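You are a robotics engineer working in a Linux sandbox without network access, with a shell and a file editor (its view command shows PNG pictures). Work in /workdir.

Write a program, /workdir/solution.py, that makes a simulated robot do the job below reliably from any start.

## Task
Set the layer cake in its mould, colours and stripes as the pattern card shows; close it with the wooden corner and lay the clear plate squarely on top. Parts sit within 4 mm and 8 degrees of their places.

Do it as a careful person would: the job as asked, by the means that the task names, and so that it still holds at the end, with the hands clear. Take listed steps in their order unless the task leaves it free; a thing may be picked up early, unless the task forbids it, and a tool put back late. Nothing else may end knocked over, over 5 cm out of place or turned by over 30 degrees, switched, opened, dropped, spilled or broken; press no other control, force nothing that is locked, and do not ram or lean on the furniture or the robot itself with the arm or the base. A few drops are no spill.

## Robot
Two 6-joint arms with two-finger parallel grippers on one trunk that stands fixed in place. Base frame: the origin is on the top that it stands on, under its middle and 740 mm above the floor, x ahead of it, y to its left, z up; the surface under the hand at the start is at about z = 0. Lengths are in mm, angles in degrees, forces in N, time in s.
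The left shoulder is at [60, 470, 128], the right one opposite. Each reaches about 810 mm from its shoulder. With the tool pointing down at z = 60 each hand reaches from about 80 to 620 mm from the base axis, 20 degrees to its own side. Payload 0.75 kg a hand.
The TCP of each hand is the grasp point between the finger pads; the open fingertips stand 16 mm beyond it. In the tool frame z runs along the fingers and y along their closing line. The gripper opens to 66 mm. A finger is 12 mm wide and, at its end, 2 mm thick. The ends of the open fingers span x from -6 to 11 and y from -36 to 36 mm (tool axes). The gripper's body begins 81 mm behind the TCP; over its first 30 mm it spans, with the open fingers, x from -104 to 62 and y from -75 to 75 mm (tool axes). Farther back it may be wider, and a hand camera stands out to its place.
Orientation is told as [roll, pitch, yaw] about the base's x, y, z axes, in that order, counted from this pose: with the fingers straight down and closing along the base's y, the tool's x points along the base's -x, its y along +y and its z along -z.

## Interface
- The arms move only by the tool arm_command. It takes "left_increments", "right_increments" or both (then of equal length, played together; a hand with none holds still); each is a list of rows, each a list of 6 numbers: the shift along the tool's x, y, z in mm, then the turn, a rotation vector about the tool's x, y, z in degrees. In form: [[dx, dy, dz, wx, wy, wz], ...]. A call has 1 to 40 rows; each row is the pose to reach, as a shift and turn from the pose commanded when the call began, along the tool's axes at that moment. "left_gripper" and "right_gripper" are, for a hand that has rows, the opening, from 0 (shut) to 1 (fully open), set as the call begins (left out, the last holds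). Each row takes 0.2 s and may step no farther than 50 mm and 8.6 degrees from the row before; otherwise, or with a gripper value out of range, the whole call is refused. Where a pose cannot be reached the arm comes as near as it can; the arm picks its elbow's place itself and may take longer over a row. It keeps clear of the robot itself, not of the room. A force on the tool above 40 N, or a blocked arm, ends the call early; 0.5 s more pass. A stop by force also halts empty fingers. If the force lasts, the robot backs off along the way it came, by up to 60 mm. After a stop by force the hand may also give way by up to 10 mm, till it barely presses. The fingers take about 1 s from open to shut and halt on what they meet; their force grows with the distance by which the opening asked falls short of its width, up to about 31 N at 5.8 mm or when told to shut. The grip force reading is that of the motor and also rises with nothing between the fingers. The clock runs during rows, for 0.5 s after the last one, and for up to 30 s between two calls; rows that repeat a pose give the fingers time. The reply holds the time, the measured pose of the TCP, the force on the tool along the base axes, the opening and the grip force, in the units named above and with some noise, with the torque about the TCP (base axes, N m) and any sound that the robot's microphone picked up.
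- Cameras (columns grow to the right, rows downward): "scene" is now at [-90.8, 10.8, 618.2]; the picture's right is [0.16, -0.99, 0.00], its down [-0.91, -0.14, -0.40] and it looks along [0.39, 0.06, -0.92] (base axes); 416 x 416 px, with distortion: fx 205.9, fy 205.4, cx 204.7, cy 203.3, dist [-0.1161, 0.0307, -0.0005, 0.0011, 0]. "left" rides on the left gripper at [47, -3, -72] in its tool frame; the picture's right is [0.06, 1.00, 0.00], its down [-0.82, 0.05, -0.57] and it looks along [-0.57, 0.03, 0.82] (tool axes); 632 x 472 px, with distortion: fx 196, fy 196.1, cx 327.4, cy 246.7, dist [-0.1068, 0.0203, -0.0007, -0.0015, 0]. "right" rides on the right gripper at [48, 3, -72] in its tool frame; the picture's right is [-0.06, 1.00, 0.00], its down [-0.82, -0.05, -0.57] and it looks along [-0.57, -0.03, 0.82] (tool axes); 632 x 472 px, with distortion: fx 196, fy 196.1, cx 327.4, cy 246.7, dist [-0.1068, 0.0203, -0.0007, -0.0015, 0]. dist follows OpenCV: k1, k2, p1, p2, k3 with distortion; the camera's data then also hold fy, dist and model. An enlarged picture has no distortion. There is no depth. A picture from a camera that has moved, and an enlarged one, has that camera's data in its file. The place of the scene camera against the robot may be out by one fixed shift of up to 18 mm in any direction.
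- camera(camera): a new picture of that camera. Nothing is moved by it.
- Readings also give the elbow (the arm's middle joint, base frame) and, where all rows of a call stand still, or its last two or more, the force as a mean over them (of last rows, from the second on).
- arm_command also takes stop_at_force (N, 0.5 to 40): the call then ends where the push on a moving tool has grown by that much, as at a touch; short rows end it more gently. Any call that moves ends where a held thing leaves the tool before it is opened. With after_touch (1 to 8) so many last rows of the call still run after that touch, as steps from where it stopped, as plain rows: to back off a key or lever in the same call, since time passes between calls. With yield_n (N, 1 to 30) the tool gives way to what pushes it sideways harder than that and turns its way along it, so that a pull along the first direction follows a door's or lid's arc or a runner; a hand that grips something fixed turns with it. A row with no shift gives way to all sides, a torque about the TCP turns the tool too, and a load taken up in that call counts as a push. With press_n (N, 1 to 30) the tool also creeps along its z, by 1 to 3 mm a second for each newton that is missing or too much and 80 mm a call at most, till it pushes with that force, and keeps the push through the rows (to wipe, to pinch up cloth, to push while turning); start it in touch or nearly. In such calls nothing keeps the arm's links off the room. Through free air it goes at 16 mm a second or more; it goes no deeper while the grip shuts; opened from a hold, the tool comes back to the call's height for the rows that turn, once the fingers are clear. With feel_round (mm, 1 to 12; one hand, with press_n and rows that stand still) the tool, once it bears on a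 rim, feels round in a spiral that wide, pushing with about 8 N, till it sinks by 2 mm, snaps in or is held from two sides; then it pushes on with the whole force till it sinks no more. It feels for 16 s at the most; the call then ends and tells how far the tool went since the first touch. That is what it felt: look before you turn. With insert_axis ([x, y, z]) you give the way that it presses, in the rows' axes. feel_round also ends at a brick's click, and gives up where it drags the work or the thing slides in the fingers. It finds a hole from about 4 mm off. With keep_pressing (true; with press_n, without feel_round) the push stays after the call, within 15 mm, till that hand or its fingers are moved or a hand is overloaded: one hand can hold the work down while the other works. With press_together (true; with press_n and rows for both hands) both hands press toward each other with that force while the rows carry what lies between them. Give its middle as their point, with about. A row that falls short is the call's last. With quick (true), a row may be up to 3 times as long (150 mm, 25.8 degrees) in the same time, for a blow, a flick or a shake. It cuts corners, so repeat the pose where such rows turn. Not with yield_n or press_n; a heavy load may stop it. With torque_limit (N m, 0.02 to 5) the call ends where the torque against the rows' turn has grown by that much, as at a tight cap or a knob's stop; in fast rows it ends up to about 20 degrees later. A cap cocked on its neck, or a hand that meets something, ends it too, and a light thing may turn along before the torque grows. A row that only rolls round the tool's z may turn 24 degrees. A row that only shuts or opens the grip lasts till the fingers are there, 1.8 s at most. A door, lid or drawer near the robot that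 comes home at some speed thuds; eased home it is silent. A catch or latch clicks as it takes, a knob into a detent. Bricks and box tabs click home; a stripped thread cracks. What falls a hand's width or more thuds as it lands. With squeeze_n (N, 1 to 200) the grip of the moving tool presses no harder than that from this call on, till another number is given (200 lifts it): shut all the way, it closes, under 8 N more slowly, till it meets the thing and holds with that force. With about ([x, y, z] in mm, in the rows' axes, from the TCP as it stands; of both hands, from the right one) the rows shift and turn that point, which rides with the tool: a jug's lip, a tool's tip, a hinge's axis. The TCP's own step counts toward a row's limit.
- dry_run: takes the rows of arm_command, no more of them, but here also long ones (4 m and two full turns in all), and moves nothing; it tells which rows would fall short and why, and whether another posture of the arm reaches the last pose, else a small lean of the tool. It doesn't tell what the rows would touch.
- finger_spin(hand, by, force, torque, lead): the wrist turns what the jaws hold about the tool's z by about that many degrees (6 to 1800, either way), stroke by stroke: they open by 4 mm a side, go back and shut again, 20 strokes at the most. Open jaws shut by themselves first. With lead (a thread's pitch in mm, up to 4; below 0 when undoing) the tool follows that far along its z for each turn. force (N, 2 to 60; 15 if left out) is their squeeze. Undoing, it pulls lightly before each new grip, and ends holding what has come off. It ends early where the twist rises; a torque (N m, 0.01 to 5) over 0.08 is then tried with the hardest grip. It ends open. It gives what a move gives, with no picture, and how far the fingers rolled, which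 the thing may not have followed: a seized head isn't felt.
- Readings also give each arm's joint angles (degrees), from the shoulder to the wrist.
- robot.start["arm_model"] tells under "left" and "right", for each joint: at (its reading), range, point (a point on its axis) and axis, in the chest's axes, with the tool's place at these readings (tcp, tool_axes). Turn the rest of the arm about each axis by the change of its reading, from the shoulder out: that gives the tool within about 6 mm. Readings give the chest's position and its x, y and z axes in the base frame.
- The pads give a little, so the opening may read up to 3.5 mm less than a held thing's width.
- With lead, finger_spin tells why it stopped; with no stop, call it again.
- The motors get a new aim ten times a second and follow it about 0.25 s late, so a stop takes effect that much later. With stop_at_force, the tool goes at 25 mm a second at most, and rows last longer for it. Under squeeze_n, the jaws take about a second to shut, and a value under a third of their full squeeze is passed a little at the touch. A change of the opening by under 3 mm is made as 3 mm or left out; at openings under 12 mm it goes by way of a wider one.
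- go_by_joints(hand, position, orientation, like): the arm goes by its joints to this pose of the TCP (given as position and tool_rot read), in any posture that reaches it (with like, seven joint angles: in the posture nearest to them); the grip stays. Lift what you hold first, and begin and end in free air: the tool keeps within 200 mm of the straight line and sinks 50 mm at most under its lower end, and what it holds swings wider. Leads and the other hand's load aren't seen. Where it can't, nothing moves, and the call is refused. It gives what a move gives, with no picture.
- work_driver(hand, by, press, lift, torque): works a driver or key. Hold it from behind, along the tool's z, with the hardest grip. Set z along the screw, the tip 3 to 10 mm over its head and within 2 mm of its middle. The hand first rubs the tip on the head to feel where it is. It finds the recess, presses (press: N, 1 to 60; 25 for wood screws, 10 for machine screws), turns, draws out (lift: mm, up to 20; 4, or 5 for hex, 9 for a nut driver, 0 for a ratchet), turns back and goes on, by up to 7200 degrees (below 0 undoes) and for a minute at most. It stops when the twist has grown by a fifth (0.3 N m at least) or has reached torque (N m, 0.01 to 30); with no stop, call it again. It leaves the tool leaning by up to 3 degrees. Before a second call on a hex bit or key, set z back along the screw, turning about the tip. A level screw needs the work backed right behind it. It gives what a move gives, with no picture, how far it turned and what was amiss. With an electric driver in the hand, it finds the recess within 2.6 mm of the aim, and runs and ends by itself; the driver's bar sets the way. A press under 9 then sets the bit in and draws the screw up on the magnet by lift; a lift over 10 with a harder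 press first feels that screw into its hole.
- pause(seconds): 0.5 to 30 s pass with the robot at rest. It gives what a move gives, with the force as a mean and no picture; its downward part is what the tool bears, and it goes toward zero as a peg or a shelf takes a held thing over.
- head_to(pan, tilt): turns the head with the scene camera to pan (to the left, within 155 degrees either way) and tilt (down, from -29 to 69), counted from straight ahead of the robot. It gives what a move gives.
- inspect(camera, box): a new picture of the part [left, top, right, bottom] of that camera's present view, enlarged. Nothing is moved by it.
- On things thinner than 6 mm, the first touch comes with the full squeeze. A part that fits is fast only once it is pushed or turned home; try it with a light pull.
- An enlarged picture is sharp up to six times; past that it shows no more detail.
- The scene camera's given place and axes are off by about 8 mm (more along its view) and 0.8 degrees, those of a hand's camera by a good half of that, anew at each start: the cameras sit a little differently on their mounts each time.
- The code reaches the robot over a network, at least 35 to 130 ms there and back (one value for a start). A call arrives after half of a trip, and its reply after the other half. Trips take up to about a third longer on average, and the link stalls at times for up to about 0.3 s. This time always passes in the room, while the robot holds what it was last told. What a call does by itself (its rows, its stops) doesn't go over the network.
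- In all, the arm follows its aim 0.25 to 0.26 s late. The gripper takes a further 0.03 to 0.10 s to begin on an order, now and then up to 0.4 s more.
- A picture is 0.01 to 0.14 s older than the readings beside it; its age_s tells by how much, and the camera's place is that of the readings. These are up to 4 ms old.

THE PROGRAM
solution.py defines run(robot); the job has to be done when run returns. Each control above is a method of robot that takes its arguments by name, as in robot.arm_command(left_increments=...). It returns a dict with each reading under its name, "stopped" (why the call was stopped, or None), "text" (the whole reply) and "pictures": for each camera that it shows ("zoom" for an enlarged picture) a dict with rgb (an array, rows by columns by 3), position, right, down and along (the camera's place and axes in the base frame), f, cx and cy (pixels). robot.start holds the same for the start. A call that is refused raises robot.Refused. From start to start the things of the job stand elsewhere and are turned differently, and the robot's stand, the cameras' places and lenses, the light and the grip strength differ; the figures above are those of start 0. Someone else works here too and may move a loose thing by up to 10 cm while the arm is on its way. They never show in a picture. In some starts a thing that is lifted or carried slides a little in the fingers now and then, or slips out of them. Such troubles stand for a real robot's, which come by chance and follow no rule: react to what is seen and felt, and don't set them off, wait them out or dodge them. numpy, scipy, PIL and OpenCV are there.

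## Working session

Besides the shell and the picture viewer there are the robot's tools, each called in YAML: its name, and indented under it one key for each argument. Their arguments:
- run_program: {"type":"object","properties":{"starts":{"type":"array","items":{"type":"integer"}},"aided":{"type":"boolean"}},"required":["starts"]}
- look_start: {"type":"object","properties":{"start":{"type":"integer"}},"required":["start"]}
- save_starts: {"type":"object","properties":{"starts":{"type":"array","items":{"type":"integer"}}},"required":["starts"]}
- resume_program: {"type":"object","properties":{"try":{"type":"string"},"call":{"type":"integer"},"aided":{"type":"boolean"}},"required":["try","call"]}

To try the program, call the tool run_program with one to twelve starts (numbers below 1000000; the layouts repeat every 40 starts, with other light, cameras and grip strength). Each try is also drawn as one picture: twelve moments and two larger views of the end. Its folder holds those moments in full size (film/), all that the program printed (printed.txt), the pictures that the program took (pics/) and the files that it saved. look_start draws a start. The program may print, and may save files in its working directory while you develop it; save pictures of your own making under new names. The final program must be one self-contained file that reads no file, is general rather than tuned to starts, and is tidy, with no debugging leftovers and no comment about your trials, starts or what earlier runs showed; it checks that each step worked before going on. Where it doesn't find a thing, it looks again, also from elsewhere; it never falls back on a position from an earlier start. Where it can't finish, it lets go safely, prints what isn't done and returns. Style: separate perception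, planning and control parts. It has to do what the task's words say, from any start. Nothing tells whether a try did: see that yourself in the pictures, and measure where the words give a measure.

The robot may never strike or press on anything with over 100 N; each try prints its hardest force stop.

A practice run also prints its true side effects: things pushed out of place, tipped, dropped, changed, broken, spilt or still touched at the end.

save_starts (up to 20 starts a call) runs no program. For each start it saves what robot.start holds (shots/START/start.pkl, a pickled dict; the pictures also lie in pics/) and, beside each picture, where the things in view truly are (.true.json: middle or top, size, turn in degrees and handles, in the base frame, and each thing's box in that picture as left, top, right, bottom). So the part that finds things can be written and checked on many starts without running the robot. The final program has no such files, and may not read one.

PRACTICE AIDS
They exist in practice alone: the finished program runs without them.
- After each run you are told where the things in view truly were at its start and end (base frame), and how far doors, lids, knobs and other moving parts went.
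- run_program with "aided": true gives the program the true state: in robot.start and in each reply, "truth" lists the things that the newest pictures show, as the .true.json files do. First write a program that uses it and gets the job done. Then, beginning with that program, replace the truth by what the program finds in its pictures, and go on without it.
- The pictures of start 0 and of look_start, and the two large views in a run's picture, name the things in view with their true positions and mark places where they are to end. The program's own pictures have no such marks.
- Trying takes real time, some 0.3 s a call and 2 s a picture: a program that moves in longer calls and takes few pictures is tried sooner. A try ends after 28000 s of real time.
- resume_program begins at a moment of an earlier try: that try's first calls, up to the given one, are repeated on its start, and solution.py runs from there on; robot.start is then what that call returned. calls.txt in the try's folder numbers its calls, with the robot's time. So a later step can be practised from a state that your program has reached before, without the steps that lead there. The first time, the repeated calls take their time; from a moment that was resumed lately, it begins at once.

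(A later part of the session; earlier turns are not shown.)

View /workdir/view/a.png

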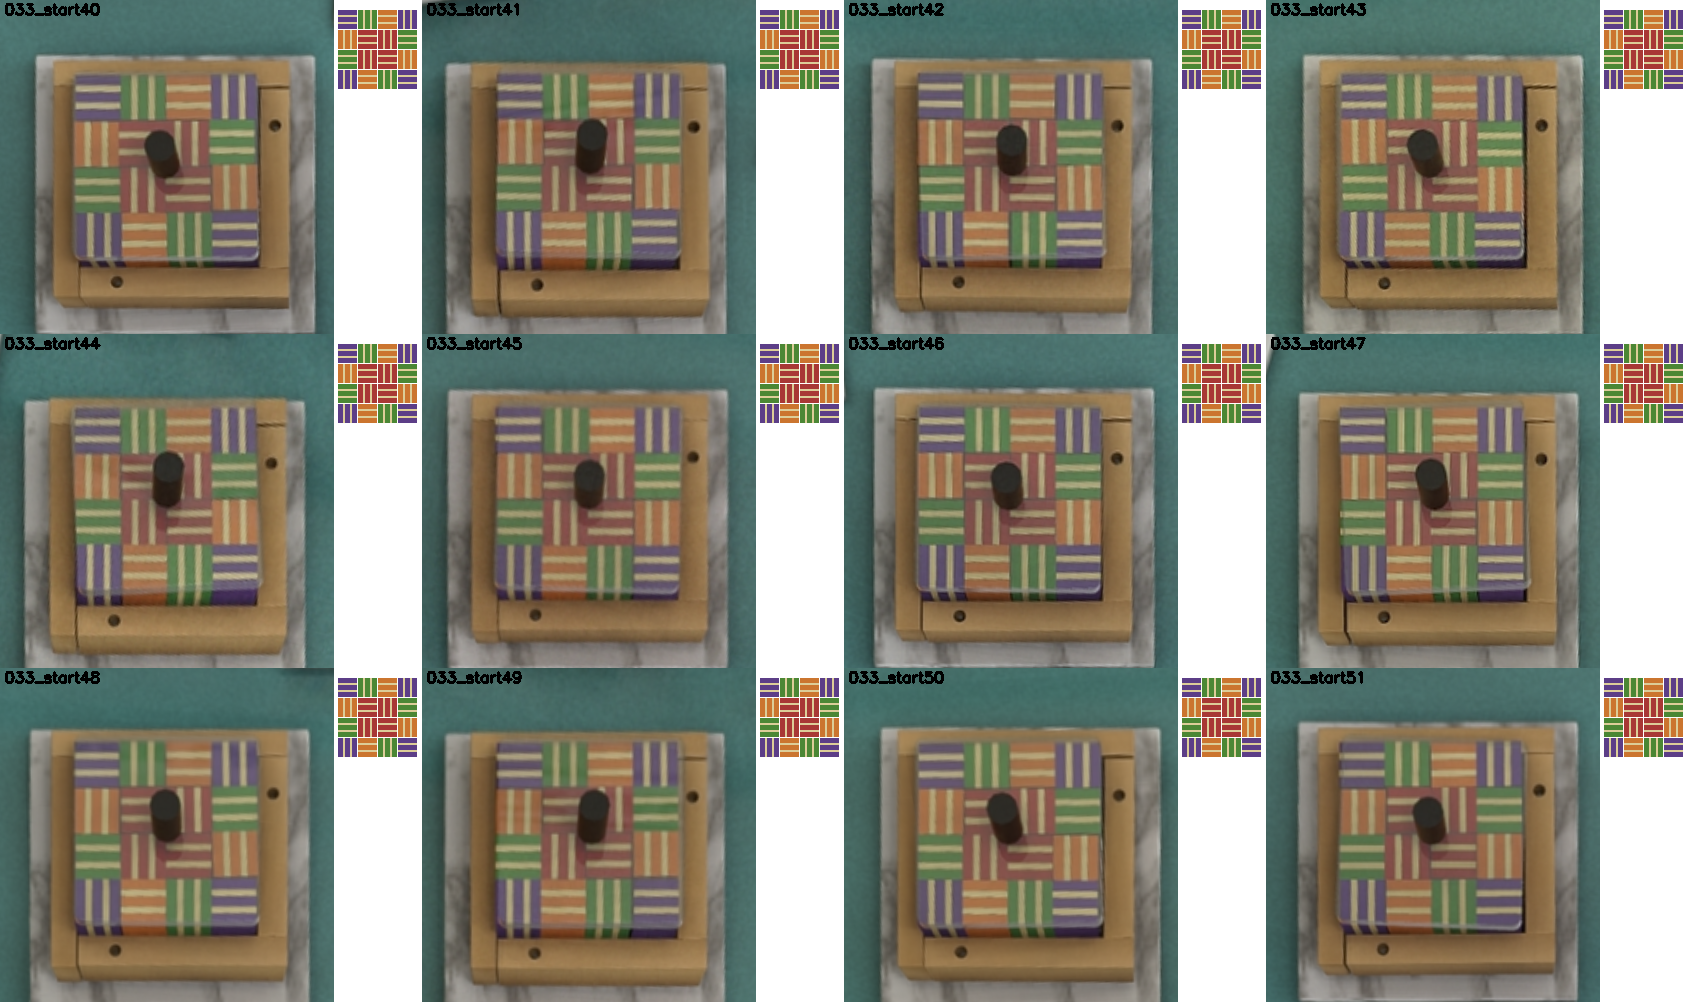

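```bash
cd /workdir; cat src/10_geometry.py src/20_things.py src/40_models.py
```

```text
import copy
from collections import Counter, namedtuple
from itertools import product

import numpy as np
import cv2
from scipy.linalg import block_diag
from scipy.ndimage import gaussian_filter1d
from scipy.optimize import linear_sum_assignment
from scipy.spatial import ConvexHull
from scipy.spatial.transform import Rotation

# ----------------------------------------------------------------------------------------------
# Geometry: poses are 4 x 4 matrices, lengths are in mm, angles in degrees
# ----------------------------------------------------------------------------------------------

RAD = np.pi / 180
DOWN = np.diag([-1.0, 1.0, -1.0, 1.0])


def shift(x=0.0, y=0.0, z=0.0):
    pose = np.eye(4)
    pose[:3, 3] = x, y, z
    return pose


def turn(x=0.0, y=0.0, z=0.0):
    pose = np.eye(4)
    pose[:3, :3] = Rotation.from_rotvec([x, y, z], degrees=True).as_matrix()
    return pose


def flat(x, y, z, yaw):
    return shift(x, y, z) @ turn(z=yaw)


def raised(pose, height):
    return shift(z=height) @ pose


def inv(pose):
    return np.linalg.inv(pose)


def apply(pose, points):
    return np.asarray(points, float) @ pose[:3, :3].T + pose[:3, 3]


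def nudged(pose, step):
    """The pose shifted by step[:3] and turned about its own origin by step[3:], in outer axes."""
    out = turn(*step[3:]) @ pose
    out[:3, 3] = pose[:3, 3] + step[:3]
    return out


def step_between(a, b):
    """The step with nudged(a, step) == b."""
    spin = Rotation.from_matrix(b[:3, :3] @ a[:3, :3].T).as_rotvec(degrees=True)
    return np.r_[b[:3, 3] - a[:3, 3], spin]


def yaw_of(pose):
    return np.degrees(np.arctan2(pose[1, 0] - pose[0, 1], pose[0, 0] + pose[1, 1]))


def lean_of(pose):
    return np.degrees(np.arccos(min(1.0, abs(pose[2, 2]))))


def wrap(angle, period=360.0):
    return (angle + period / 2) % period - period / 2


def norm(vector):
    return float(np.linalg.norm(vector))


def skew(vector):
    x, y, z = vector
    return np.array([[0.0, -z, y], [z, 0.0, -x], [-y, x, 0.0]])


def lever(arm):
    """Turns a step about one point into the same step about the point that lies arm from it."""
    matrix = np.eye(6)
    matrix[:3, 3:] = -skew(arm) * RAD
    return matrix


class Trouble(Exception):
    """A step didn't work; the message tells how."""


class Chain:
    """The kinematics of an arm, from the model that the robot gives."""

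    def __init__(self, model, chest):
        self.turning = [k for k, (low, high) in enumerate(model["range"]) if high > low]
        self.rest, self.limits, points, axes = (np.array(model[key], float)[self.turning]
                                                for key in ("at", "range", "point", "axis"))
        self.points = points + chest
        self.axes = axes / np.linalg.norm(axes, axis=1, keepdims=True)
        self.skews = np.array([skew(axis) for axis in self.axes])
        self.tool = shift(*np.add(model["tcp"], chest))
        self.tool[:3, :3] = Rotation.from_matrix(np.array(model["tool_axes"]).T).as_matrix()
        self.length = norm(self.points[2] - self.points[1]) + norm(self.points[4] - self.points[2])
        self.wrist_length = norm(self.tool[:3, 3] - self.points[4])

    def forward(self, joints):
        """The tool's pose, and its step for a degree of each joint."""
        angles = ((joints - self.rest) * RAD)[:, None, None]
        spins = np.eye(3) + np.sin(angles) * self.skews + (1 - np.cos(angles)) * self.skews @ self.skews
        pose, axes, points = np.eye(4), np.empty((6, 3)), np.empty((6, 3))
        for k, (spin, point) in enumerate(zip(spins, self.points)):
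            axes[k], points[k] = pose[:3, :3] @ self.axes[k], pose[:3, :3] @ point + pose[:3, 3]
            pose[:3, 3] = points[k] - pose[:3, :3] @ spin @ point
            pose[:3, :3] = pose[:3, :3] @ spin
        pose = pose @ self.tool
        return pose, np.vstack([np.cross(axes, pose[:3, 3] - points).T * RAD, axes.T])

    def solve(self, pose, seed=None):
        """The joint angles for a pose of the tool, or None."""
        joints = np.array(self.rest if seed is None else seed)
        for _ in range(25):
            now, jacobian = self.forward(joints)
            miss = step_between(now, pose)
            if np.abs(miss).max() < 0.002:
                return wrap(joints)
            change = np.linalg.solve(jacobian.T @ jacobian + 1e-4 * np.eye(6), jacobian.T @ miss)
            change[:5] /= max(1.0, np.abs(change[:5]).max() / 20)
            joints = joints + change
        return None

    def room(self, joints):
        """How many degrees the joints are clear of their limits."""
        return float(min((joints - self.limits[:, 0]).min(), (self.limits[:, 1] - joints).min()))

    def radius(self, pose):
        """The tool's level distance from the shoulder."""
        return norm((pose[:3, 3] - self.points[1])[:2])

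# ----------------------------------------------------------------------------------------------
# The things of the job. The mould's axes: x toward its back wall, y toward its left wall.
# ----------------------------------------------------------------------------------------------

BLOCK, BLOCK_HEIGHT = 27.0, 40.0
STRIPE_FROM, STRIPE_TO = 3.24, 7.02     # the cream layers, from a block's middle
PITCH = 27.6                            # from block to block in the cake
TRAY_TOP = 7.0
SLAB_HALF, SLAB_FOOT, FLOOR = 89.7, 4.5, 26.0
WALL_INSIDE, WALL_OUTSIDE, WALL_END, WALL_TOP = 56.2, 71.9, 73.4, 52.0
LEG_LENGTH, LEG_WIDTH, LEG_HEIGHT = 111.0, 17.9, 26.0
HOLES = np.array([(88.3, -LEG_WIDTH / 2, 0), (-LEG_WIDTH / 2, 88.3, 0)])  # from the wooden corner's inner angle
HOLE_RADIUS = 3.7
CORNER_SEAT = shift(-55.6, -55.6, FLOOR)  # the wooden corner's pose in the closed mould
PIN_RADIUS, PIN_TOP = 3.0, 47.0
PLATE_HALF, PLATE_THICKNESS = 56.5, 4.0
PLATE_SEAT = shift(z=FLOOR + BLOCK_HEIGHT)
KNOB_RADIUS, KNOB_MIDDLE, KNOB_TOP = 9.0, 16.5, 29.0
OPENING = 66.0
CARRY_HEIGHT = 86.0                     # of the underside of what is carried
CELLS = list(product(range(4), repeat=2))  # (row from the back, column from the left)

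TABLE, WHITE, STEEL, BLACK = (74, 122, 119), (195, 195, 190), (150, 150, 148), (38, 40, 40)
WOOD, CREAM = (196, 155, 95), (220, 205, 152)
CAKE = {"red": (168, 56, 53), "orange": (203, 117, 47), "green": (75, 135, 52), "purple": (92, 62, 135)}

def block_body(pose, colour, stretch=(1, 1, 1)):
    """A block stands on its origin; its stripes run along its x. A grip changes its shape by stretch."""
    half = BLOCK / 2

    def paint(points):
        across = np.abs(points[:, 1:2]) / stretch[1]
        return np.where((across > STRIPE_FROM) & (across < STRIPE_TO), CREAM, CAKE[colour])

    def stretched(points):
        return (np.array(points) - (0, 0, BLOCK_HEIGHT / 2)) * stretch + (0, 0, BLOCK_HEIGHT / 2)

    edges = outline(square(half, half), 0, BLOCK_HEIGHT)
    for y in (-STRIPE_TO, -STRIPE_FROM, STRIPE_FROM, STRIPE_TO):
        path = [(-half, y, 0), (-half, y, BLOCK_HEIGHT), (half, y, BLOCK_HEIGHT), (half, y, 0)]
        edges += zip(path, path[1:])
    corners = box_corners((-half, -half, 0), (half, half, BLOCK_HEIGHT))
    return Body(colour + " block", pose, [Solid(stretched(corners), paint)], stretched(edges), colour)


def as_gripped(thing, hold, gap):
    """How a thing looks that lies in the fingers as hold tells: cake is squashed between them."""
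    if not thing.colour:
        return thing
    squash = min(1.0, (gap + 0.55) / BLOCK)
    return block_body(thing.pose, thing.colour, np.where(np.abs(hold[1, :3]) > 0.7, squash, 1.0))


def mould_body(pose):
    inner, outer, end = WALL_INSIDE, WALL_OUTSIDE, -WALL_END
    solids = [Solid(box_corners((-SLAB_HALF, -SLAB_HALF, SLAB_FOOT), (SLAB_HALF, SLAB_HALF, FLOOR)), WHITE),
              Solid(box_corners((inner, end, FLOOR), (outer, outer, WALL_TOP)), WOOD),
              Solid(box_corners((end, inner, FLOOR), (outer, outer, WALL_TOP)), WOOD)]
    for pin in apply(CORNER_SEAT, HOLES):
        solids.append(Solid([(*point, z) for point in circle(PIN_RADIUS, 8, pin) for z in (FLOOR, PIN_TOP)], STEEL))
    ring = [(inner, inner), (inner, end), (outer, end), (outer, outer), (end, outer), (end, inner)]
    edges = outline(ring, FLOOR, WALL_TOP) + outline(square(SLAB_HALF, SLAB_HALF), SLAB_FOOT, FLOOR - 0.3)
    return Body("mould", pose, solids, edges)


def corner_body(pose):
    """The wooden corner has its origin at the foot of its inner angle and its legs along x and y."""
    out, end = -LEG_WIDTH, LEG_LENGTH

    def paint(points):
        in_hole = np.linalg.norm(points[:, None, :2] - HOLES[:, :2], axis=2).min(1, keepdims=True) < HOLE_RADIUS
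        return np.where(in_hole, 0.35, 1.0) * WOOD

    solids = [Solid(box_corners((out, out, 0), (end, 0, LEG_HEIGHT)), paint),
              Solid(box_corners((out, out, 0), (0, end, LEG_HEIGHT)), paint)]
    edges = outline([(0, 0), (end, 0), (end, out), (out, out), (out, end), (0, end)], 0, LEG_HEIGHT)
    for hole in HOLES:
        edges += outline(circle(HOLE_RADIUS, 20, hole), 0, LEG_HEIGHT)[::3]
    return Body("wooden corner", pose, solids, edges)


def fingers_body(pose, gap):
    """The fingers have the tool's axes and their origin midway between their tips."""
    solids, edges = [], []
    for side in (-1, 1):
        def point(near, outer, back):
            x = 5 + 0.2 * back if near else -5 - 0.367 * back
            return x, side * (gap / 2 + (1.65 + 0.435 * back if outer else 0.1 * back)), -back

        solids.append(Solid([point(n, o, b) for n in (0, 1) for o in (0, 1) for b in (0, 60)], BLACK))
        knuckle = [(x, side * (gap / 2 + y), z) for x, z in ((-30, -50), (14, -50), (25, -58), (25, -80), (-30, -80))
                   for y in (6, 23)]
        solids.append(Solid(knuckle, BLACK))
        edges += [(point(1, 1, 0), point(1, 1, 25)), (point(1, 0, 0), point(0, 0, 0)),
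                  (point(0, 0, 0), point(0, 0, 30)), (point(1, 0, 0), point(1, 1, 0))]
    return Body("fingers", pose, solids, edges)


def plate_body(pose):
    """The clear plate shows little but its knob; the origin is in the middle of its underside."""
    ring = circle(KNOB_RADIUS, 24)
    corners = [(*point, z) for point in ring for z in (PLATE_THICKNESS, KNOB_TOP)]
    return Body("plate", pose, [Solid(corners, BLACK)], outline(ring, PLATE_THICKNESS, KNOB_TOP))


def trays_under(blocks):
    """The pieces of white tray on which some of the blocks stand."""
    piece = Solid(box_corners((-60, -60, 0), (60, 60, TRAY_TOP - 0.5)), WHITE)
    return [Body("tray", shift(*block.middle[:2], 0), [piece]) for block in blocks
            if block.colour and abs(block.level - TRAY_TOP) < 3.5]
```

```bash
cd /workdir; cat src/30_fit.py
```

```text
# ----------------------------------------------------------------------------------------------
# Perception, part 1: shapes, and fitting their edges to a picture
# ----------------------------------------------------------------------------------------------

class Solid:
    """A convex piece of a thing. Its paint is a colour, or a function of points on it."""

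    def __init__(self, corners, paint):
        self.corners = np.array(corners, float)
        self.planes = np.unique(ConvexHull(self.corners).equations.round(5), axis=0)
        self.paint = paint


def box_corners(low, high):
    return [(x, y, z) for x in (low[0], high[0]) for y in (low[1], high[1]) for z in (low[2], high[2])]


def outline(ring, bottom, top):
    """The edges of an upright prism."""
    edges = []
    for a, b in zip(ring, ring[1:] + ring[:1]):
        edges += [((*a, top), (*b, top)), ((*a, bottom), (*b, bottom)), ((*a, bottom), (*a, top))]
    return edges


def square(half_x, half_y):
    return [(-half_x, -half_y), (half_x, -half_y), (half_x, half_y), (-half_x, half_y)]


def circle(radius, count, middle=(0.0, 0.0)):
    angles = np.arange(count) * 2 * np.pi / count
    return [(middle[0] + radius * np.cos(angle), middle[1] + radius * np.sin(angle)) for angle in angles]


class Body:
    """A rigid thing: its solids, the edges to be looked for, and its pose as far as it is known."""

    def __init__(self, name, pose, solids, edges=(), colour=None):
        self.name = name
        self.pose = pose
        self.colour = colour
        self.solids = solids
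        self.edges = np.array(edges, float).reshape(-1, 2, 3)
        self.match = self.seen = 0.0
        self.doubt = None
        self.is_known = True

    @property
    def place(self):
        return self.pose[:3, 3]

    def corners(self):
        return apply(self.pose, np.vstack([solid.corners for solid in self.solids]))

    @property
    def middle(self):
        return self.corners().mean(0)

    @property
    def level(self):
        return self.corners()[:, 2].min()

    def width(self, way):
        """How thick its thinnest solid is along a way given in its own axes."""
        return min(np.ptp(solid.corners @ way) for solid in self.solids)

    def distance(self, points):
        """How near the nearest of the points comes, at the least."""
        local = apply(inv(self.pose), points)
        return min((local @ solid.planes[:, :3].T + solid.planes[:, 3]).max(1).min() for solid in self.solids)


def share_met(bodies):
    """The share of all their expected edges that the latest fit has found."""
    return sum(body.seen * body.match for body in bodies) / max(30.0, sum(body.seen for body in bodies))


def camera_pose(picture):
    pose = shift(*picture["position"])
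    axes = np.array([picture["right"], picture["down"], picture["along"]]).T
    pose[:3, :3] = Rotation.from_matrix(axes).as_matrix()
    return pose


def opponent(rgb):
    """Colour as (half the brightness, red against green, yellow against blue)."""
    return np.asarray(rgb, np.float32) @ np.float32([[0.17, 0.7, 0.35], [0.17, -0.7, 0.35], [0.17, 0, -0.7]])


class View:
    """A picture without distortion; read is where its camera is said to be, pose where it is."""

    def __init__(self, picture, gain=1.0):
        self.rgb = picture["rgb"].astype(np.float32) * np.float32(gain)
        self.colour = opponent(self.rgb)
        self.size = np.array(self.rgb.shape[1::-1])
        self.f = picture["f"]
        self.centre = np.array([picture["cx"], picture["cy"]])
        self.read = camera_pose(picture)
        self.pose = self.read.copy()
        self.doubt = self.held = None
        self.riders = {}

    def carry(self, body):
        """Notes a body that rides with the camera and may hide others."""
        self.riders[body] = inv(self.pose) @ body.pose

    def carried(self):
        for body, relative in self.riders.items():
            body.pose = self.pose @ relative
        return list(self.riders)

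    def around(self, points, margin):
        """The part of the view that holds the points and a margin of so many pixels."""
        pixels = self.project(points)
        left, top = np.clip(pixels.min(0) - margin, 0, self.size - 8).astype(int)
        right, bottom = np.clip(pixels.max(0) + margin, (left + 8, top + 8), self.size).astype(int)
        part = copy.copy(self)
        part.window = np.s_[top:bottom, left:right]
        part.rgb, part.colour = self.rgb[part.window], self.colour[part.window]
        part.size, part.centre = np.array([right - left, bottom - top]), self.centre - (left, top)
        return part

    def shrunk(self, factor):
        """The view's geometry with fewer pixels."""
        small = copy.copy(self)
        small.size = (self.size * factor).round().astype(int)
        small.f, small.centre = self.f * factor, (self.centre + 0.5) * factor - 0.5
        small.rgb = small.colour = np.empty((*small.size[::-1], 0))
        return small

    def scale(self, point):
        """Pixels to a millimetre at that point."""
        return self.f / apply(inv(self.pose), point)[2]

    def project(self, points):
        local = apply(inv(self.pose), points)
        return local[..., :2] / np.maximum(local[..., 2:], 1e-3) * self.f + self.centre

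    def rays(self, pixels):
        pixels = np.asarray(pixels, float)
        local = np.concatenate([(pixels - self.centre) / self.f, np.ones_like(pixels[..., :1])], -1)
        return local @ self.pose[:3, :3].T

    def on_level(self, pixels, z):
        rays = self.rays(pixels)
        return self.pose[:3, 3] + rays * (z - self.pose[2, 3]) / rays[..., 2:]

    def inside(self, pixels, margin=0.0):
        return ((pixels >= margin) & (pixels <= self.size - 1 - margin)).all(-1)

    def pick(self, image, pixels):
        """Values of an image at pixels given as rows by columns by 2."""
        return cv2.remap(image, pixels.astype(np.float32), None, cv2.INTER_LINEAR, borderMode=cv2.BORDER_REPLICATE)


def render(view, bodies, pixels):
    """What each pixel should show: depth, colour and the number of the body (-1: the table)."""
    rays = view.rays(pixels)
    depth = np.full(len(rays), np.inf)
    colour = np.tile(np.array(TABLE, float), (len(rays), 1))
    owner = np.full(len(rays), -1)
    for number, body in enumerate(bodies):
        origin = apply(inv(body.pose), view.pose[:3, 3])
        for solid in body.solids:
            outer = view.project(apply(body.pose, solid.corners))
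            near = np.flatnonzero(((pixels >= outer.min(0)) & (pixels <= outer.max(0))).all(1))
            if not near.size:
                continue
            local = rays[near] @ body.pose[:3, :3]
            slope = local @ solid.planes[:, :3].T
            slope[slope == 0] = 1e-12
            reach = -(solid.planes[:, :3] @ origin + solid.planes[:, 3]) / slope
            entering = np.where(slope < 0, reach, -np.inf)
            first = entering.max(1)
            hit = (first > 0) & (first < np.where(slope > 0, reach, np.inf).min(1)) & (first < depth[near])
            upward = solid.planes[entering[hit].argmax(1), :3] @ body.pose[2, :3]
            paint = solid.paint(origin + local[hit] * first[hit, None]) if callable(solid.paint) else solid.paint
            depth[near[hit]] = first[hit]
            colour[near[hit]] = np.asarray(paint) * (0.62 + 0.38 * upward[:, None])
            owner[near[hit]] = number
    return depth, colour, owner


class Marks:
    """Points on the visible edges of bodies, each with the change of colour expected across it."""

    def __init__(self, view, bodies, others=(), spacing=6.0):
        owner, local, along = [], [], []
        for number, body in enumerate(bodies):
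            ends = view.project(apply(body.pose, body.edges))
            for (a, b), length in zip(body.edges, np.linalg.norm(ends[:, 1] - ends[:, 0], axis=1)):
                count = int(np.clip(length / spacing, 1, 60))
                local.append(a + np.outer((np.arange(count) + 0.5) / count, b - a))
                along.append(np.tile((b - a) / norm(b - a), (count, 1)))
                owner += [number] * count
        self.bodies = bodies
        self.owner, self.local, self.along = np.array(owner), np.vstack(local), np.vstack(along)
        self.change = np.zeros_like(self.local)
        self.keep(view.inside(self.locate(view)[1], 4))
        points, pixels, normals = self.locate(view)
        across = np.array([-3.0, -1.0, 1.0, 3.0])
        probes = (pixels[:, None] + across[:, None] * normals[:, None]).reshape(-1, 2)
        everything = [*bodies, *others, *view.carried()]
        depth, colour, owner = render(view, everything, probes)
        depth, colour, owner = depth.reshape(-1, 4), opponent(colour).reshape(-1, 4, 3), owner.reshape(-1, 4)
        own_depth = apply(inv(view.pose), points)[:, 2]
        slack = 0.4 + 2.5 * own_depth / view.f
        in_front = depth[:, 1:3] < (own_depth - slack)[:, None]
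        mine = owner[:, 1:3] == self.owner[:, None]
        hidden = in_front.all(1) | (in_front & ~mine).any(1) | ~mine.any(1)
        clean = np.abs(colour[:, [0, 3]] - colour[:, [1, 2]]).max((1, 2)) < 6
        self.change = colour[:, 2] - colour[:, 1]
        self.keep(~hidden & clean & (np.linalg.norm(self.change, axis=1) > 12))

    def keep(self, chosen):
        self.owner, self.local = self.owner[chosen], self.local[chosen]
        self.along, self.change = self.along[chosen], self.change[chosen]

    def locate(self, view):
        """The marks in space and in the picture, and the picture's normals to their edges."""
        poses = np.array([body.pose for body in self.bodies])[self.owner]
        points = np.einsum("nij,nj->ni", poses[:, :3, :3], self.local) + poses[:, :3, 3]
        pixels = view.project(points)
        tangent = view.project(points + 0.05 * np.einsum("nij,nj->ni", poses[:, :3, :3], self.along)) - pixels
        tangent /= np.linalg.norm(tangent, axis=1, keepdims=True) + 1e-12
        return points, pixels, tangent[:, ::-1] * [-1, 1]

    def measure(self, view, reach):
        """Where the picture has each edge, within reach pixels, and how clearly (0 to 1)."""
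        _, pixels, normals = self.locate(view)
        offsets = np.arange(-reach - 4, reach + 4.1, 0.5)
        line = pixels[:, None] + offsets[:, None] * normals[:, None]
        tangent = (normals[:, ::-1] * [1, -1])[:, None]
        profile = sum(view.pick(view.colour, line + k * tangent) for k in (-1.5, 0, 1.5)) / 3
        contrast = np.linalg.norm(self.change, axis=1)
        signal = np.einsum("nsc,nc->ns", profile, self.change / contrast[:, None])
        slope = gaussian_filter1d(signal, 2.0, axis=1, order=1) * 7 / contrast[:, None]
        peaks = (slope >= np.roll(slope, 1, 1)) & (slope > np.roll(slope, -1, 1)) & (np.abs(offsets) <= reach)
        worth = np.minimum(slope, 0.9) * (1 - 0.5 * (offsets / reach) ** 2) * peaks
        best = np.clip(worth.argmax(1), 1, len(offsets) - 2)
        rows = np.arange(len(best))
        before, top, after = slope[rows, best - 1], slope[rows, best], slope[rows, best + 1]
        offset = offsets[best] + 0.25 * (before - after) / np.minimum(before - 2 * top + after, -1e-6)
        clear = (worth[rows, best] > 0) * np.clip((top - 0.15) / 0.3, 0, 1) * np.minimum(contrast / 40, 1)
        return pixels + np.clip(offset, -reach, reach)[:, None] * normals, normals, clear


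def fit(view, play, camera_play=0.0, others=(), reaches=(8, 5, 3, 2.5)):
    """Moves the camera and the bodies, the keys of play, so that their edges meet the picture's.

    Each play is the doubt of a pose beforehand: three shifts and three turns, zero where fixed,
    or a matrix with such a step in each column. Each body's match becomes the share of its
    expected edges that were found, and each doubt the covariance of that pose afterwards.
    """
    bodies = list(play)
    doubt = block_diag(*[steps if np.ndim(steps) == 2 else np.eye(6) * steps for steps in [camera_play, *play.values()]])
    starts = [thing.pose.copy() for thing in [view, *bodies]]
    state = np.zeros(len(doubt))
    for body in bodies:
        body.match, body.seen = 0.0, 0
    for reach in reaches:
        marks = Marks(view, bodies, others)
        if len(marks.owner) < 6:
            return
        found, normals, clear = marks.measure(view, reach)
        rows = np.arange(len(found))
        for scale in (reach / 2, reach / 3, reach / 4):
            points, pixels, _ = marks.locate(view)
            miss = ((found - pixels) * normals).sum(1)
            local = apply(inv(view.pose), points)
            pull = np.c_[normals, -(normals * local[:, :2]).sum(1) / local[:, 2]] * view.f / local[:, 2:]
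            pull = pull @ view.pose[:3, :3].T
            pivots = np.array([body.place for body in bodies])[marks.owner]
            jacobian = np.zeros((len(rows), len(bodies) + 1, 6))
            jacobian[:, 0] = -np.c_[pull, np.cross(points - view.pose[:3, 3], pull) * RAD]
            jacobian[rows, marks.owner + 1] = np.c_[pull, np.cross(points - pivots, pull) * RAD]
            jacobian = jacobian.reshape(len(rows), -1) @ doubt
            weight = clear / (1 + (miss / scale) ** 2) ** 2
            information = jacobian.T @ (jacobian * weight[:, None]) + np.eye(len(doubt))
            state += np.linalg.solve(information, jacobian.T @ (weight * miss) - state)
            for thing, start, step in zip([view, *bodies], starts, (doubt @ state).reshape(-1, 6)):
                thing.pose = nudged(start, step)
    for thing, steps in zip([view, *bodies], doubt.reshape(-1, 6, len(doubt))):
        thing.doubt = steps @ np.linalg.solve(information, steps.T)
    met = (np.abs(((found - marks.locate(view)[1]) * normals).sum(1)) < 1.2) & (clear > 0.1)
    boldness = np.minimum(np.linalg.norm(marks.change, axis=1) / 45, 1) ** 2
    for number, body in enumerate(bodies):
        body.seen = float(boldness[marks.owner == number].sum())
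        body.match = float((met * boldness)[marks.owner == number].sum() / max(body.seen, 1))


def fit_best(view, body, starts, play, others, enough=0.85):
    """Fits a body from each of the starting poses, till one does well enough, and keeps the best."""
    first = float(np.clip(3 * view.scale(body.middle), 5, 12))
    results = []
    for start in starts:
        body.pose = start
        fit(view, {body: play}, others=others, reaches=(first, 0.7 * first, 4, 2.5, 2.5))
        results.append((body.match * min(1.0, body.seen / 25), body.pose))
        if results[-1][0] > enough:
            break
    body.match, body.pose = max(results, key=lambda result: result[0])
    return body.match


def fit_jointly(views, body, play, others):
    """Fits a body to several views, each of which may be out a little; tells how well it meets them."""
    for reaches in ((8, 5), (5, 3), (3, 2.5)):
        body.doubt, probes = play @ play.T, []
        for view in views:
            fit(copy.copy(view), {body: np.linalg.cholesky(body.doubt)}, (0.4, 0.4, 0.4, 0, 0, 0), others, reaches)
            probes.append(copy.copy(body))
    body.match = share_met(probes)
    return body.match


def search(view, bodies, span, yaws=(0.0,), others=(), cells=12):
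    """The level motion of the bodies, all together, that best lays their edges on the picture's.

    It tries shifts of up to span and the given turns, and returns (score from 0 to 1, motion).
    """
    marks = Marks(view, bodies, others)
    if len(marks.owner) < 6:
        return 0.0, np.eye(4)
    marks.keep(np.linspace(0, len(marks.owner) - 1, min(len(marks.owner), 220)).astype(int))
    points, _, normals = marks.locate(view)
    middle = points.mean(0)
    pitch = span / cells
    blur = max(1.0, 0.7 * pitch * view.scale(middle))
    view = view.around(points, 2 * span * view.scale(middle) + 30)
    smooth = cv2.GaussianBlur(view.colour, (0, 0), blur)
    grid = np.mgrid[-cells:cells + 1, -cells:cells + 1, 0:1].reshape(3, -1).T * pitch
    change = marks.change / (marks.change ** 2).sum(1, keepdims=True)
    best = (-1.0, None)
    for yaw in yaws:
        spin = shift(*middle) @ turn(z=yaw) @ shift(*-middle)
        pixels = view.project(apply(spin, points)[None] + grid[:, None])
        rise = view.pick(smooth, pixels + blur * normals) - view.pick(smooth, pixels - blur * normals)
        score = (np.clip((rise * change).sum(2) / 0.45, -0.5, 1) * view.inside(pixels)).mean(1)
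        if score.max() > best[0]:
            best = float(score.max()), shift(*grid[score.argmax()]) @ spin
    return best


def align(view, bodies, others, spans):
    """Moves the camera, by up to each span in turn, till the bodies lie on the picture; tells how well they do.

    One edge may pass for another, and a slant for a shift, so it tries from several poses.
    """
    believed, fixed = view.pose, dict.fromkeys(bodies, 0.0)
    middle = np.mean([body.middle for body in bodies], axis=0)
    best = (0.0, believed)
    for span in spans:
        view.pose = believed
        yaws = (0,) if span < 10 else (-6, -3, 0, 3, 6)
        shifted = inv(search(view, bodies, span, yaws, others, cells=int(2 + span / 2.4))[1]) @ believed
        reaches = (8, 5) if span < 10 else (16, 11, 8, 5)
        slants = [turn(*slant) for slant in circle(0.5 + span / 12, 4)]
        asides = [shift(*aside) for aside in circle(min(span / 2, 14), 4)]
        for change, play in [(turn(), 0.3), (turn(), 2.0), *product(asides, [0.3]), *product(slants, [1.0])]:
            view.pose = shift(*middle) @ change @ shift(*-middle) @ shifted
            fit(view, fixed, (6, 6, 6, play, play, 2), others, reaches)
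            fit(view, fixed, (6, 6, 6, 2, 2, 2), others, (5, 3, 2.5))
            if norm(apply(believed @ inv(view.pose), middle) - middle) < 4 + 1.3 * span:
                best = max(best, (share_met(bodies), view.pose), key=lambda entry: entry[0])
            if best[0] > 0.8:
                break
        if best[0] > 0.8:
            break
    view.pose = best[1]
    return best[0]
```

```bash
cd /workdir; cat src/50_survey.py
```

```text
# ----------------------------------------------------------------------------------------------
# Perception, part 2: finding the things in a picture
# ----------------------------------------------------------------------------------------------

def stitched(tiles):
    """One picture out of enlarged parts of the same view."""
    f = min(tile["f"] for tile in tiles)
    centres = np.array([(tile["cx"], tile["cy"]) for tile in tiles])
    scales = np.array([[f / tile["f"]] for tile in tiles])
    low = (-centres * scales).min(0)
    size = (((np.array(tiles[0]["rgb"].shape[1::-1]) - 1 - centres) * scales).max(0) - low).astype(int)
    total = np.zeros((size[1], size[0], 4), np.float32)
    for tile, centre, scale in zip(tiles, centres, scales[:, 0]):
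        layers = np.dstack([tile["rgb"], np.ones(tile["rgb"].shape[:2])]).astype(np.float32)
        total += cv2.warpAffine(layers, np.c_[np.eye(2) * scale, -centre * scale - low], tuple(size))
    return dict(tiles[0], rgb=total[..., :3] / np.maximum(total[..., 3:], 1e-3), f=f, cx=-low[0], cy=-low[1])


def white_gain(rgb):
    """The gains that give the brightest pale parts of a picture the colour WHITE."""
    smooth = cv2.blur(rgb.astype(np.float32), (5, 5)).reshape(-1, 3)
    pale = smooth.min(1)
    return np.array(WHITE) / np.median(smooth[pale >= np.percentile(pale, 96)], axis=0)


def nearest_colours(view, colours):
    """For each named colour, the pixels that are nearest to one of its shades, whatever their brightness."""
    smooth = cv2.GaussianBlur(view.rgb, (0, 0), 0.7) + 1
    hue = smooth / smooth.sum(2, keepdims=True)
    distances = [np.min([((hue - np.float32(rgb) / sum(rgb)) ** 2).sum(2) for rgb in shades], axis=0)
                 for shades in colours.values()]
    nearest, brightness = np.argmin(distances, axis=0), smooth.max(2)
    masks = {name: (nearest == number) & (brightness > 25) for number, name in enumerate(colours)}
    return dict(masks, black=brightness < 62)


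def colour_masks(view):
    colours = dict(CAKE, wood=WOOD, cream=CREAM, table=TABLE, white=WHITE)
    return nearest_colours(view, {name: [rgb] for name, rgb in colours.items()})


def cake_masks(view):
    """As colour_masks, but a pixel that is more cake than cream counts as cake."""
    colours = {name: [rgb, 0.75 * np.array(rgb) + 0.25 * np.array(CREAM)] for name, rgb in CAKE.items()}
    return nearest_colours(view, dict(colours, wood=[WOOD], cream=[CREAM], table=[TABLE], white=[WHITE]))


def blobs(mask, close=1, erode=1):
    """The pixels of each patch of a mask, the largest first, with gaps closed and threads removed."""
    mask = cv2.morphologyEx(mask.astype(np.uint8), cv2.MORPH_CLOSE, np.ones((close, close)))
    mask = cv2.morphologyEx(mask, cv2.MORPH_OPEN, np.ones((erode, erode)))
    _, labels, stats, _ = cv2.connectedComponentsWithStats(mask)
    patches = []
    for label in 1 + np.argsort(-stats[1:, 4]):
        left, top, width, height, area = stats[label]
        if area >= 40:
            patches.append(np.argwhere(labels[top:top + height, left:left + width] == label)[:, ::-1] + (left, top))
    return patches


def patch_size(view, patch, level):
    """The middle of a patch on a level, and the side in mm of a square as large."""
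    middle = view.on_level(patch.mean(0), level)
    return middle, np.sqrt(len(patch)) / view.scale(middle)


def fit_alone(view, body, others=()):
    """Fits a thing that lies flat, in a view whose distance from it is a little uncertain."""
    level = body.place[2]
    fit(view, {body: (5, 5, 6, 0, 0, 5)}, others=others, reaches=(4, 3, 2.5))
    body.pose[:3, 3] = view.on_level(view.project(body.place), level)
    return body


def votes_from(view, mask, bodies, colour=None):
    """1 on the mask and -1 beside it, but 0 on the bodies, unless the mask's colour can't be theirs."""
    votes = np.where(mask, 1, -1).astype(np.float32)
    for body in bodies:
        covered = np.zeros(mask.shape, np.uint8)
        for solid in body.solids:
            hull = cv2.convexHull(view.project(apply(body.pose, solid.corners)).round().astype(np.int32))
            cv2.fillConvexPoly(covered, hull, 1)
            cv2.polylines(covered, [hull], True, 1, 2)
        if colour and body.colour != colour:
            covered &= ~mask
        votes[covered > 0] = 0
    return votes


def ballot(view, votes, factor):
    """A view and its votes, made smaller by the factor if that is below 1."""
    factor = min(1.0, factor)
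    return view.shrunk(factor), cv2.resize(votes, None, fx=factor, fy=factor, interpolation=cv2.INTER_AREA)


def stamp(ballots, block, grid):
    """Shifts a block by that step of the grid at which its coloured layers agree best with the votes.

    Each ballot is a view and its votes. It tells how well they agree, from -1 to 1.
    """
    total, middle = np.zeros(grid.shape[:2]), block.middle
    for view, votes in ballots:
        part = view.around(block.corners(), 4)
        pixels = np.mgrid[:part.size[1], :part.size[0]][::-1].reshape(2, -1).T
        _, colour, owner = (layer.reshape(*part.size[::-1], -1) for layer in render(part, [block], pixels))
        covered = owner[..., 0] == 0
        coloured = covered & (np.abs(colour / colour.sum(2, keepdims=True) - np.divide(CREAM, sum(CREAM))).max(2) > 0.01)
        plain = cv2.dilate(covered.astype(np.uint8), np.ones((7, 7))).astype(bool) & ~coloured
        weights = (coloured / max(coloured.sum(), 1) - plain / max(plain.sum(), 1)).astype(np.float32)
        offsets = view.project(middle + grid) - view.project(middle)
        wider = view.around(block.corners(), 5 + np.abs(offsets).max())
        scores = cv2.matchTemplate(votes[wider.window], weights, cv2.TM_CCORR)
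        scores /= np.maximum(cv2.matchTemplate(np.abs(votes[wider.window]), np.abs(weights), cv2.TM_CCORR), 1.3)
        total += view.pick(scores, offsets + wider.centre - part.centre) / len(ballots)
    block.pose = shift(*grid.reshape(-1, 3)[total.argmax()]) @ block.pose
    return float(total.max())


def steps_within(span, height, pitch):
    """A grid of steps, as rows by columns by 3."""
    level, upward = np.arange(-span, span + 0.1, pitch), np.arange(-height, height + 0.1, pitch)
    return np.stack(np.meshgrid(level, level, upward), -1).reshape(len(level), -1, 3)


def stamp_all(ballots, block, poses, grid):
    """The poses to which stamping leads from those given, each with its score, the best first."""
    results = []
    for block.pose in poses:
        results.append((stamp(ballots, block, grid), block.pose))
    return sorted(results, key=lambda result: -result[0])


def tumbled_poses(middle):
    """A block's poses about its middle, in steps of about 15 degrees."""
    tilts = [turn(x=tilt) @ turn(z=spin) for tilt in range(0, 91, 15)
             for spin in np.linspace(0, 180, max(1, round(12 * np.sin(tilt * RAD))), endpoint=False)]
    return [shift(*middle) @ turn(z=yaw) @ tilt @ shift(z=-BLOCK_HEIGHT / 2) for tilt in tilts for yaw in range(0, 360, 15)]


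def levelled(pose):
    """A block's pose turned about its middle till it lies on a face."""
    axis = pose[:3, np.abs(pose[2, :3]).argmax()]
    spin = Rotation.align_vectors([(0, 0, np.sign(axis[2]))], [axis])[0].as_rotvec(degrees=True)
    return nudged(pose @ shift(z=BLOCK_HEIGHT / 2), np.r_[0, 0, 0, spin]) @ shift(z=-BLOCK_HEIGHT / 2)


def make_out_block(views, block, others):
    """Measures how a block lies of which only the rough place is known; tells whether the views show it."""
    ballots = []
    for view in views:
        votes = votes_from(view, cake_masks(view)[block.colour], others + view.carried(), block.colour)
        ballots.append(ballot(view, votes, 0.8 / view.scale(block.middle)))
    poses = tumbled_poses((*block.middle[:2], FLOOR + BLOCK))
    for grid, count in ((steps_within(36, 40, 4), 80), (steps_within(8, 8, 2), 8)):
        poses = [pose for _, pose in stamp_all(ballots, block, poses, grid)[:count]]
    others, results = others + trays_under(others), []
    for _ in range(2):
        for pose, is_level in product(poses, (True, False)):
            block.pose, slant = (levelled(pose), 0.3) if is_level else (pose, 6)
            match = fit_jointly(views, block, lever(block.place - block.middle) * (3, 3, 3, slant, slant, 6), others)
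            score = stamp(ballots, block, steps_within(0, 0, 1))
            results.append((match + score / 2 + is_level / 20, match, score, block.pose))
        _, block.match, score, block.pose = max(results, key=lambda result: result[0])
        poses = [block.pose @ turn(z=90)]   # the same shape, with its stripes the other way
    return block.match > 0.6 and score > 0.55


def follow(view, bodies):
    """The level motion that the bodies have made all together, or None if they aren't to be seen."""
    pose = view.pose
    for span, yaws in ((10, (0,)), (110, np.arange(-30, 31, 3))):
        view.pose = inv(search(view, bodies, span, yaws, cells=int(3 + span / 3))[1]) @ pose
        fit(view, dict.fromkeys(bodies, 0.0), (6, 6, 2, 0, 0, 3))
        motion, view.pose = pose @ inv(view.pose), pose
        if share_met(bodies) > 0.55:
            return shift(z=-motion[2, 3]) @ motion
    return None


def is_in_place(view, thing, things):
    """Whether one of the things is still about where it was, or too well hidden to tell."""
    probe = copy.copy(thing)
    fit(view, {probe: (2, 2, 0, 0, 0, 2)}, others=[other for other in things if other is not thing], reaches=(4, 3, 2.5))
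    return probe.match > 0.55 or probe.seen < 10


def read_card(masks):
    """The pattern as rows from the back, of cells from the left: (colour, stripes run left to right)."""
    patches = blobs(np.any([masks[name] for name in [*CAKE, "cream"]], axis=0), close=5, erode=15)
    if not patches or len(patches[0]) < 8000:
        return None
    patch = patches[0]
    corners = [patch[(patch @ way).argmax()] for way in ((-1, -1), (1, -1), (1, 1), (-1, 1))]
    warp = cv2.getPerspectiveTransform(np.float32(corners), np.float32([(0, 0), (160, 0), (160, 160), (0, 160)]))
    upright = {name: cv2.warpPerspective(masks[name].astype(np.float32), warp, (160, 160)) for name in CAKE}
    pattern = []
    for top in range(0, 160, 40):
        pattern.append([])
        for left in range(0, 160, 40):
            cells = {name: image[top + 6:top + 34, left + 6:left + 34] for name, image in upright.items()}
            colour = max(cells, key=lambda name: cells[name].mean())
            across, along = cells[colour].mean(1).std(), cells[colour].mean(0).std()
            if cells[colour].mean() < 0.3 or max(across, along) < 2 * min(across, along):
                return None
            pattern[-1].append((colour, bool(across > along)))
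    return pattern


def find_angle(view, masks, make, chord, level, clear_of=None):
    """A thing whose wood is L-shaped; midway between the ends of the L, its own x and y are chord."""
    found = []
    for patch in blobs(masks["wood"], erode=5):
        points = view.on_level(patch, level)[:, :2]
        along = points @ np.linalg.eigh(np.cov(points.T))[1][:, 1]
        first, last = points[along.argmin()], points[along.argmax()]
        middle = (first + last) / 2
        if not 150 < norm(last - first) < 250 or clear_of and norm(middle - clear_of.place[:2]) < 40:
            continue
        heading = np.degrees(np.arctan2(*(last - first)[::-1])) + 45
        guesses = [make(flat(*middle, 0, heading + half) @ shift(-chord, -chord)) for half in (0, 180)]
        for guess in guesses:
            guess.pose = search(view, [guess], 16, np.arange(-12, 13, 2), cells=8)[1] @ guess.pose
            found.append(fit_alone(view, guess))
    return max((body for body in found if body.match > 0.7), key=lambda body: body.match, default=None)


def find_mould(view, masks):
    return find_angle(view, masks, mould_body, (WALL_OUTSIDE - WALL_END) / 2, WALL_TOP - 10)


def find_corner(view, masks, mould):
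    return find_angle(view, masks, corner_body, (LEG_LENGTH - LEG_WIDTH) / 2, LEG_HEIGHT - 10, mould)


def find_fallen_corner(view, masks, scene):
    """The wooden corner where it lies askew, on the mould or against it."""
    others = [thing for thing in scene.things() if thing is not scene.corner]
    walls = Body("walls", scene.mould.pose, [solid for solid in scene.mould.solids if solid.paint == WOOD])
    votes = votes_from(view, masks["wood"], [walls, *view.carried(), *(body for body in others if body.colour == "orange")])
    tilts = [(0, 0), *circle(12, 6), *circle(24, 10), *circle(36, 12)]
    for patch in blobs(votes > 0, close=3, erode=7)[:3]:
        middle, size = patch_size(view, patch, FLOOR + LEG_HEIGHT / 2)
        if size < 25 or not scene.has_room_at(middle):
            continue
        corner = corner_body(np.eye(4))
        poses = [shift(*middle) @ turn(*tilt) @ turn(z=yaw) @ shift(*-corner.middle)
                 for tilt in tilts for yaw in range(0, 360, 10)]
        ballots = [ballot(view, votes, 0.4 / view.scale(middle))]
        for grid, count in ((steps_within(72, 0, 4), 60), (steps_within(8, 0, 2), 8)):
            poses = [pose for _, pose in stamp_all(ballots, corner, poses, grid)[:count]]
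        way = view.pose[:3, 3] - middle
        starts = [shift(*way * rise / way[2]) @ pose for pose in poses for rise in (-15, 25)]
        if fit_best(view, corner, starts, lever(corner.place - corner.middle) * (8, 8, 20, 8, 8, 6), others) > 0.65:
            return corner
    return None


def plate_turn(view, plate, others):
    """By how much the plate's pose has to turn to lie on the pale square round its knob, and how clear that is."""
    reach = int(1.5 * PLATE_HALF) + 6
    grid = np.mgrid[-reach:reach + 1, -reach:reach + 1].T
    pixels = view.project(apply(plate.pose, np.dstack([grid, np.full(grid.shape[:2], PLATE_THICKNESS)])))
    rgb = view.pick(cv2.GaussianBlur(view.rgb, (0, 0), 0.8), pixels) + 1
    pale = cv2.GaussianBlur(rgb.min(2) / rgb.max(2), (0, 0), 0.8)
    behind = render(view, [*others, *view.carried()], pixels.reshape(-1, 2))[1].reshape(rgb.shape).astype(np.float32)
    even = cv2.morphologyEx(behind, cv2.MORPH_GRADIENT, np.ones((7, 7))).max(2) < 5
    usable = (even & (behind.min(2) < 0.8 * behind.max(2)) & (rgb.max(2) > 60) & view.inside(pixels, 3)).astype(np.float32)
    yaws = np.arange(-45, 45, 0.5)
    way = np.exp(1j * RAD * (yaws[:, None, None] + np.arange(0, 360, 90)[:, None]))
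    along = 1j * np.arange(-48, 49, 2)

    def sample(image, out):
        points = (way * (out + along)).reshape(len(yaws), -1)
        return view.pick(image, np.dstack([points.real, points.imag]) + reach).reshape(len(yaws), 4, -1)

    sides = [(np.clip((sample(pale, out - 1.5) - sample(pale, out + 1.5)) / 0.06, -1, 1) * sample(usable, out)).mean(2)
             for out in PLATE_HALF + np.arange(-3, 3.1, 0.5)]
    scores = np.max(sides, axis=0).mean(1)
    return yaws[scores.argmax()], scores.max() - np.median(scores)


def square_up(view, plate, others):
    """Turns the plate's pose to lie on its rim; tells whether that could be made out."""
    yaw, clarity = plate_turn(view, plate, others)
    if clarity > 0.2:
        plate.pose = plate.pose @ turn(z=yaw)
    return clarity > 0.2


def fit_leaning_plate(view, pixel, mould, others):
    """The plate whose knob is seen at that pixel, if it has one edge on the table and leans on the mould."""
    def leaning_pose(axes):
        slant = lean_of(axes) * RAD
        knob = view.on_level(pixel, PLATE_HALF * np.sin(slant) + KNOB_MIDDLE * np.cos(slant))
        return shift(*knob - axes[:3, 3]) @ axes @ shift(z=-KNOB_MIDDLE)

    hinge = np.cross((0, 0, 1), view.on_level(pixel, FLOOR) - mould.place)
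    starts = [leaning_pose(turn(*tilt * apply(turn(z=aside), hinge / norm(hinge))))
              for tilt in range(8, 60, 10) for aside in (0, -30, 30)]
    plate = plate_body(starts[0])
    for _ in range(2):
        fit_best(view, plate, starts, lever((0, 0, -KNOB_MIDDLE)) * (2, 2, 0, 5, 5, 0), others, enough=1.0)
        starts = [leaning_pose(plate.pose)]
    return plate


def find_plate(view, masks, scene):
    """The plate on the table, on the cake, or leaning on the mould."""
    found, others = [], [thing for thing in scene.things() if thing is not scene.plate]
    for patch in blobs(masks["black"], erode=3):
        pixel = patch.mean(0)
        out = np.abs(apply(inv(scene.mould.pose), view.on_level(pixel, PLATE_SEAT[2, 3] + KNOB_MIDDLE))[:2]).max()
        level = PLATE_SEAT[2, 3] if out < WALL_INSIDE else 0.0
        middle, size = patch_size(view, patch, level + KNOB_MIDDLE)
        if 13 < size < 30 and scene.has_room_at(middle):
            plate = fit_alone(view, plate_body(shift(*middle[:2], level)), others)
            if plate.match > 0.6 and square_up(view, plate, others):
                found.append((plate.match, plate))
            if not level and scene.mould.distance([middle]) < 1.4 * PLATE_HALF:
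                plate = fit_leaning_plate(view, pixel, scene.mould, others)
                if plate.match > 0.8:
                    found.append((plate.match - 0.1, plate))
    return max(found, key=lambda entry: entry[0], default=(0, None))[1]


def level_under(view, masks, scene, pixel):
    """The height of what a block seen at that pixel rests on: the cake, the mould, a tray or the table."""
    on_cake, on_floor = (view.on_level(pixel, level + BLOCK / 2) for level in (FLOOR + BLOCK_HEIGHT, FLOOR))
    if any(block.distance([on_cake - (0, 0, BLOCK)]) < 2 for block in scene.cake.values()):
        return FLOOR + BLOCK_HEIGHT
    if np.abs(apply(inv(scene.mould.pose), on_floor)[:2]).max() < SLAB_HALF:
        return FLOOR
    around = view.around([view.on_level(pixel, TRAY_TOP)], 30 * view.scale(on_floor))
    white, table = (masks[name][around.window].sum() for name in ("white", "table"))
    return TRAY_TOP if white > 0.7 * table else 0.0


def find_blocks(view, scene, colour, count):
    """Up to so many blocks that the scene doesn't know of. A patch that shows several gives them up one by one.

    A block that doesn't plainly stand on a tray isn't known: it lies about there, but not just so.
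    """
    masks, blocks, doubtful = cake_masks(view), [], []
    known = scene.things() + view.carried()
    votes = votes_from(view, masks[colour], known, colour)
    patches = blobs(votes > 0, close=7, erode=7)
    while patches:
        patch = patches.pop()
        level = level_under(view, masks, scene, patch.mean(0))
        middle, size = patch_size(view, patch, level + BLOCK_HEIGHT / 2)
        if not 14 < size < 90 or not scene.has_room_at(middle):
            continue
        block, poses = block_body(np.eye(4), colour), [flat(*middle[:2], level, yaw) for yaw in range(0, 180, 10)]
        score, block.pose = stamp_all([(view, votes)], block, poses, steps_within(max(16, 1.5 * size - 45), 0, 1))[0]
        fit_alone(view, block, trays_under([block]) + known + blocks)
        block.is_known = score > 0.6 and block.match > 0.75 and level == TRAY_TOP
        if block.is_known:
            blocks.append(block)
            votes = votes_from(view, masks[colour], known + blocks, colour)
            rest = np.zeros(votes.shape, bool)
            rest[patch[:, 1], patch[:, 0]] = True
            patches += blobs(votes_from(view, rest, [block]) > 0, erode=7)
        else:
            block.pose = shift(*middle[:2], level)
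            doubtful.append((min(size, 35) + 20 * score, block))
    return (blocks + [block for _, block in sorted(doubtful, key=lambda entry: -entry[0])])[:count]


def find_backdrop(view, masks):
    """Points along the foot of the cards and the wall behind the job."""
    patch = blobs(masks["white"], erode=9)[0]
    lowest = np.zeros(view.size[0])
    np.maximum.at(lowest, patch[:, 0], patch[:, 1])
    columns = np.flatnonzero(lowest)[::8]
    return view.on_level(np.c_[columns, lowest[columns]], 0.0)
```

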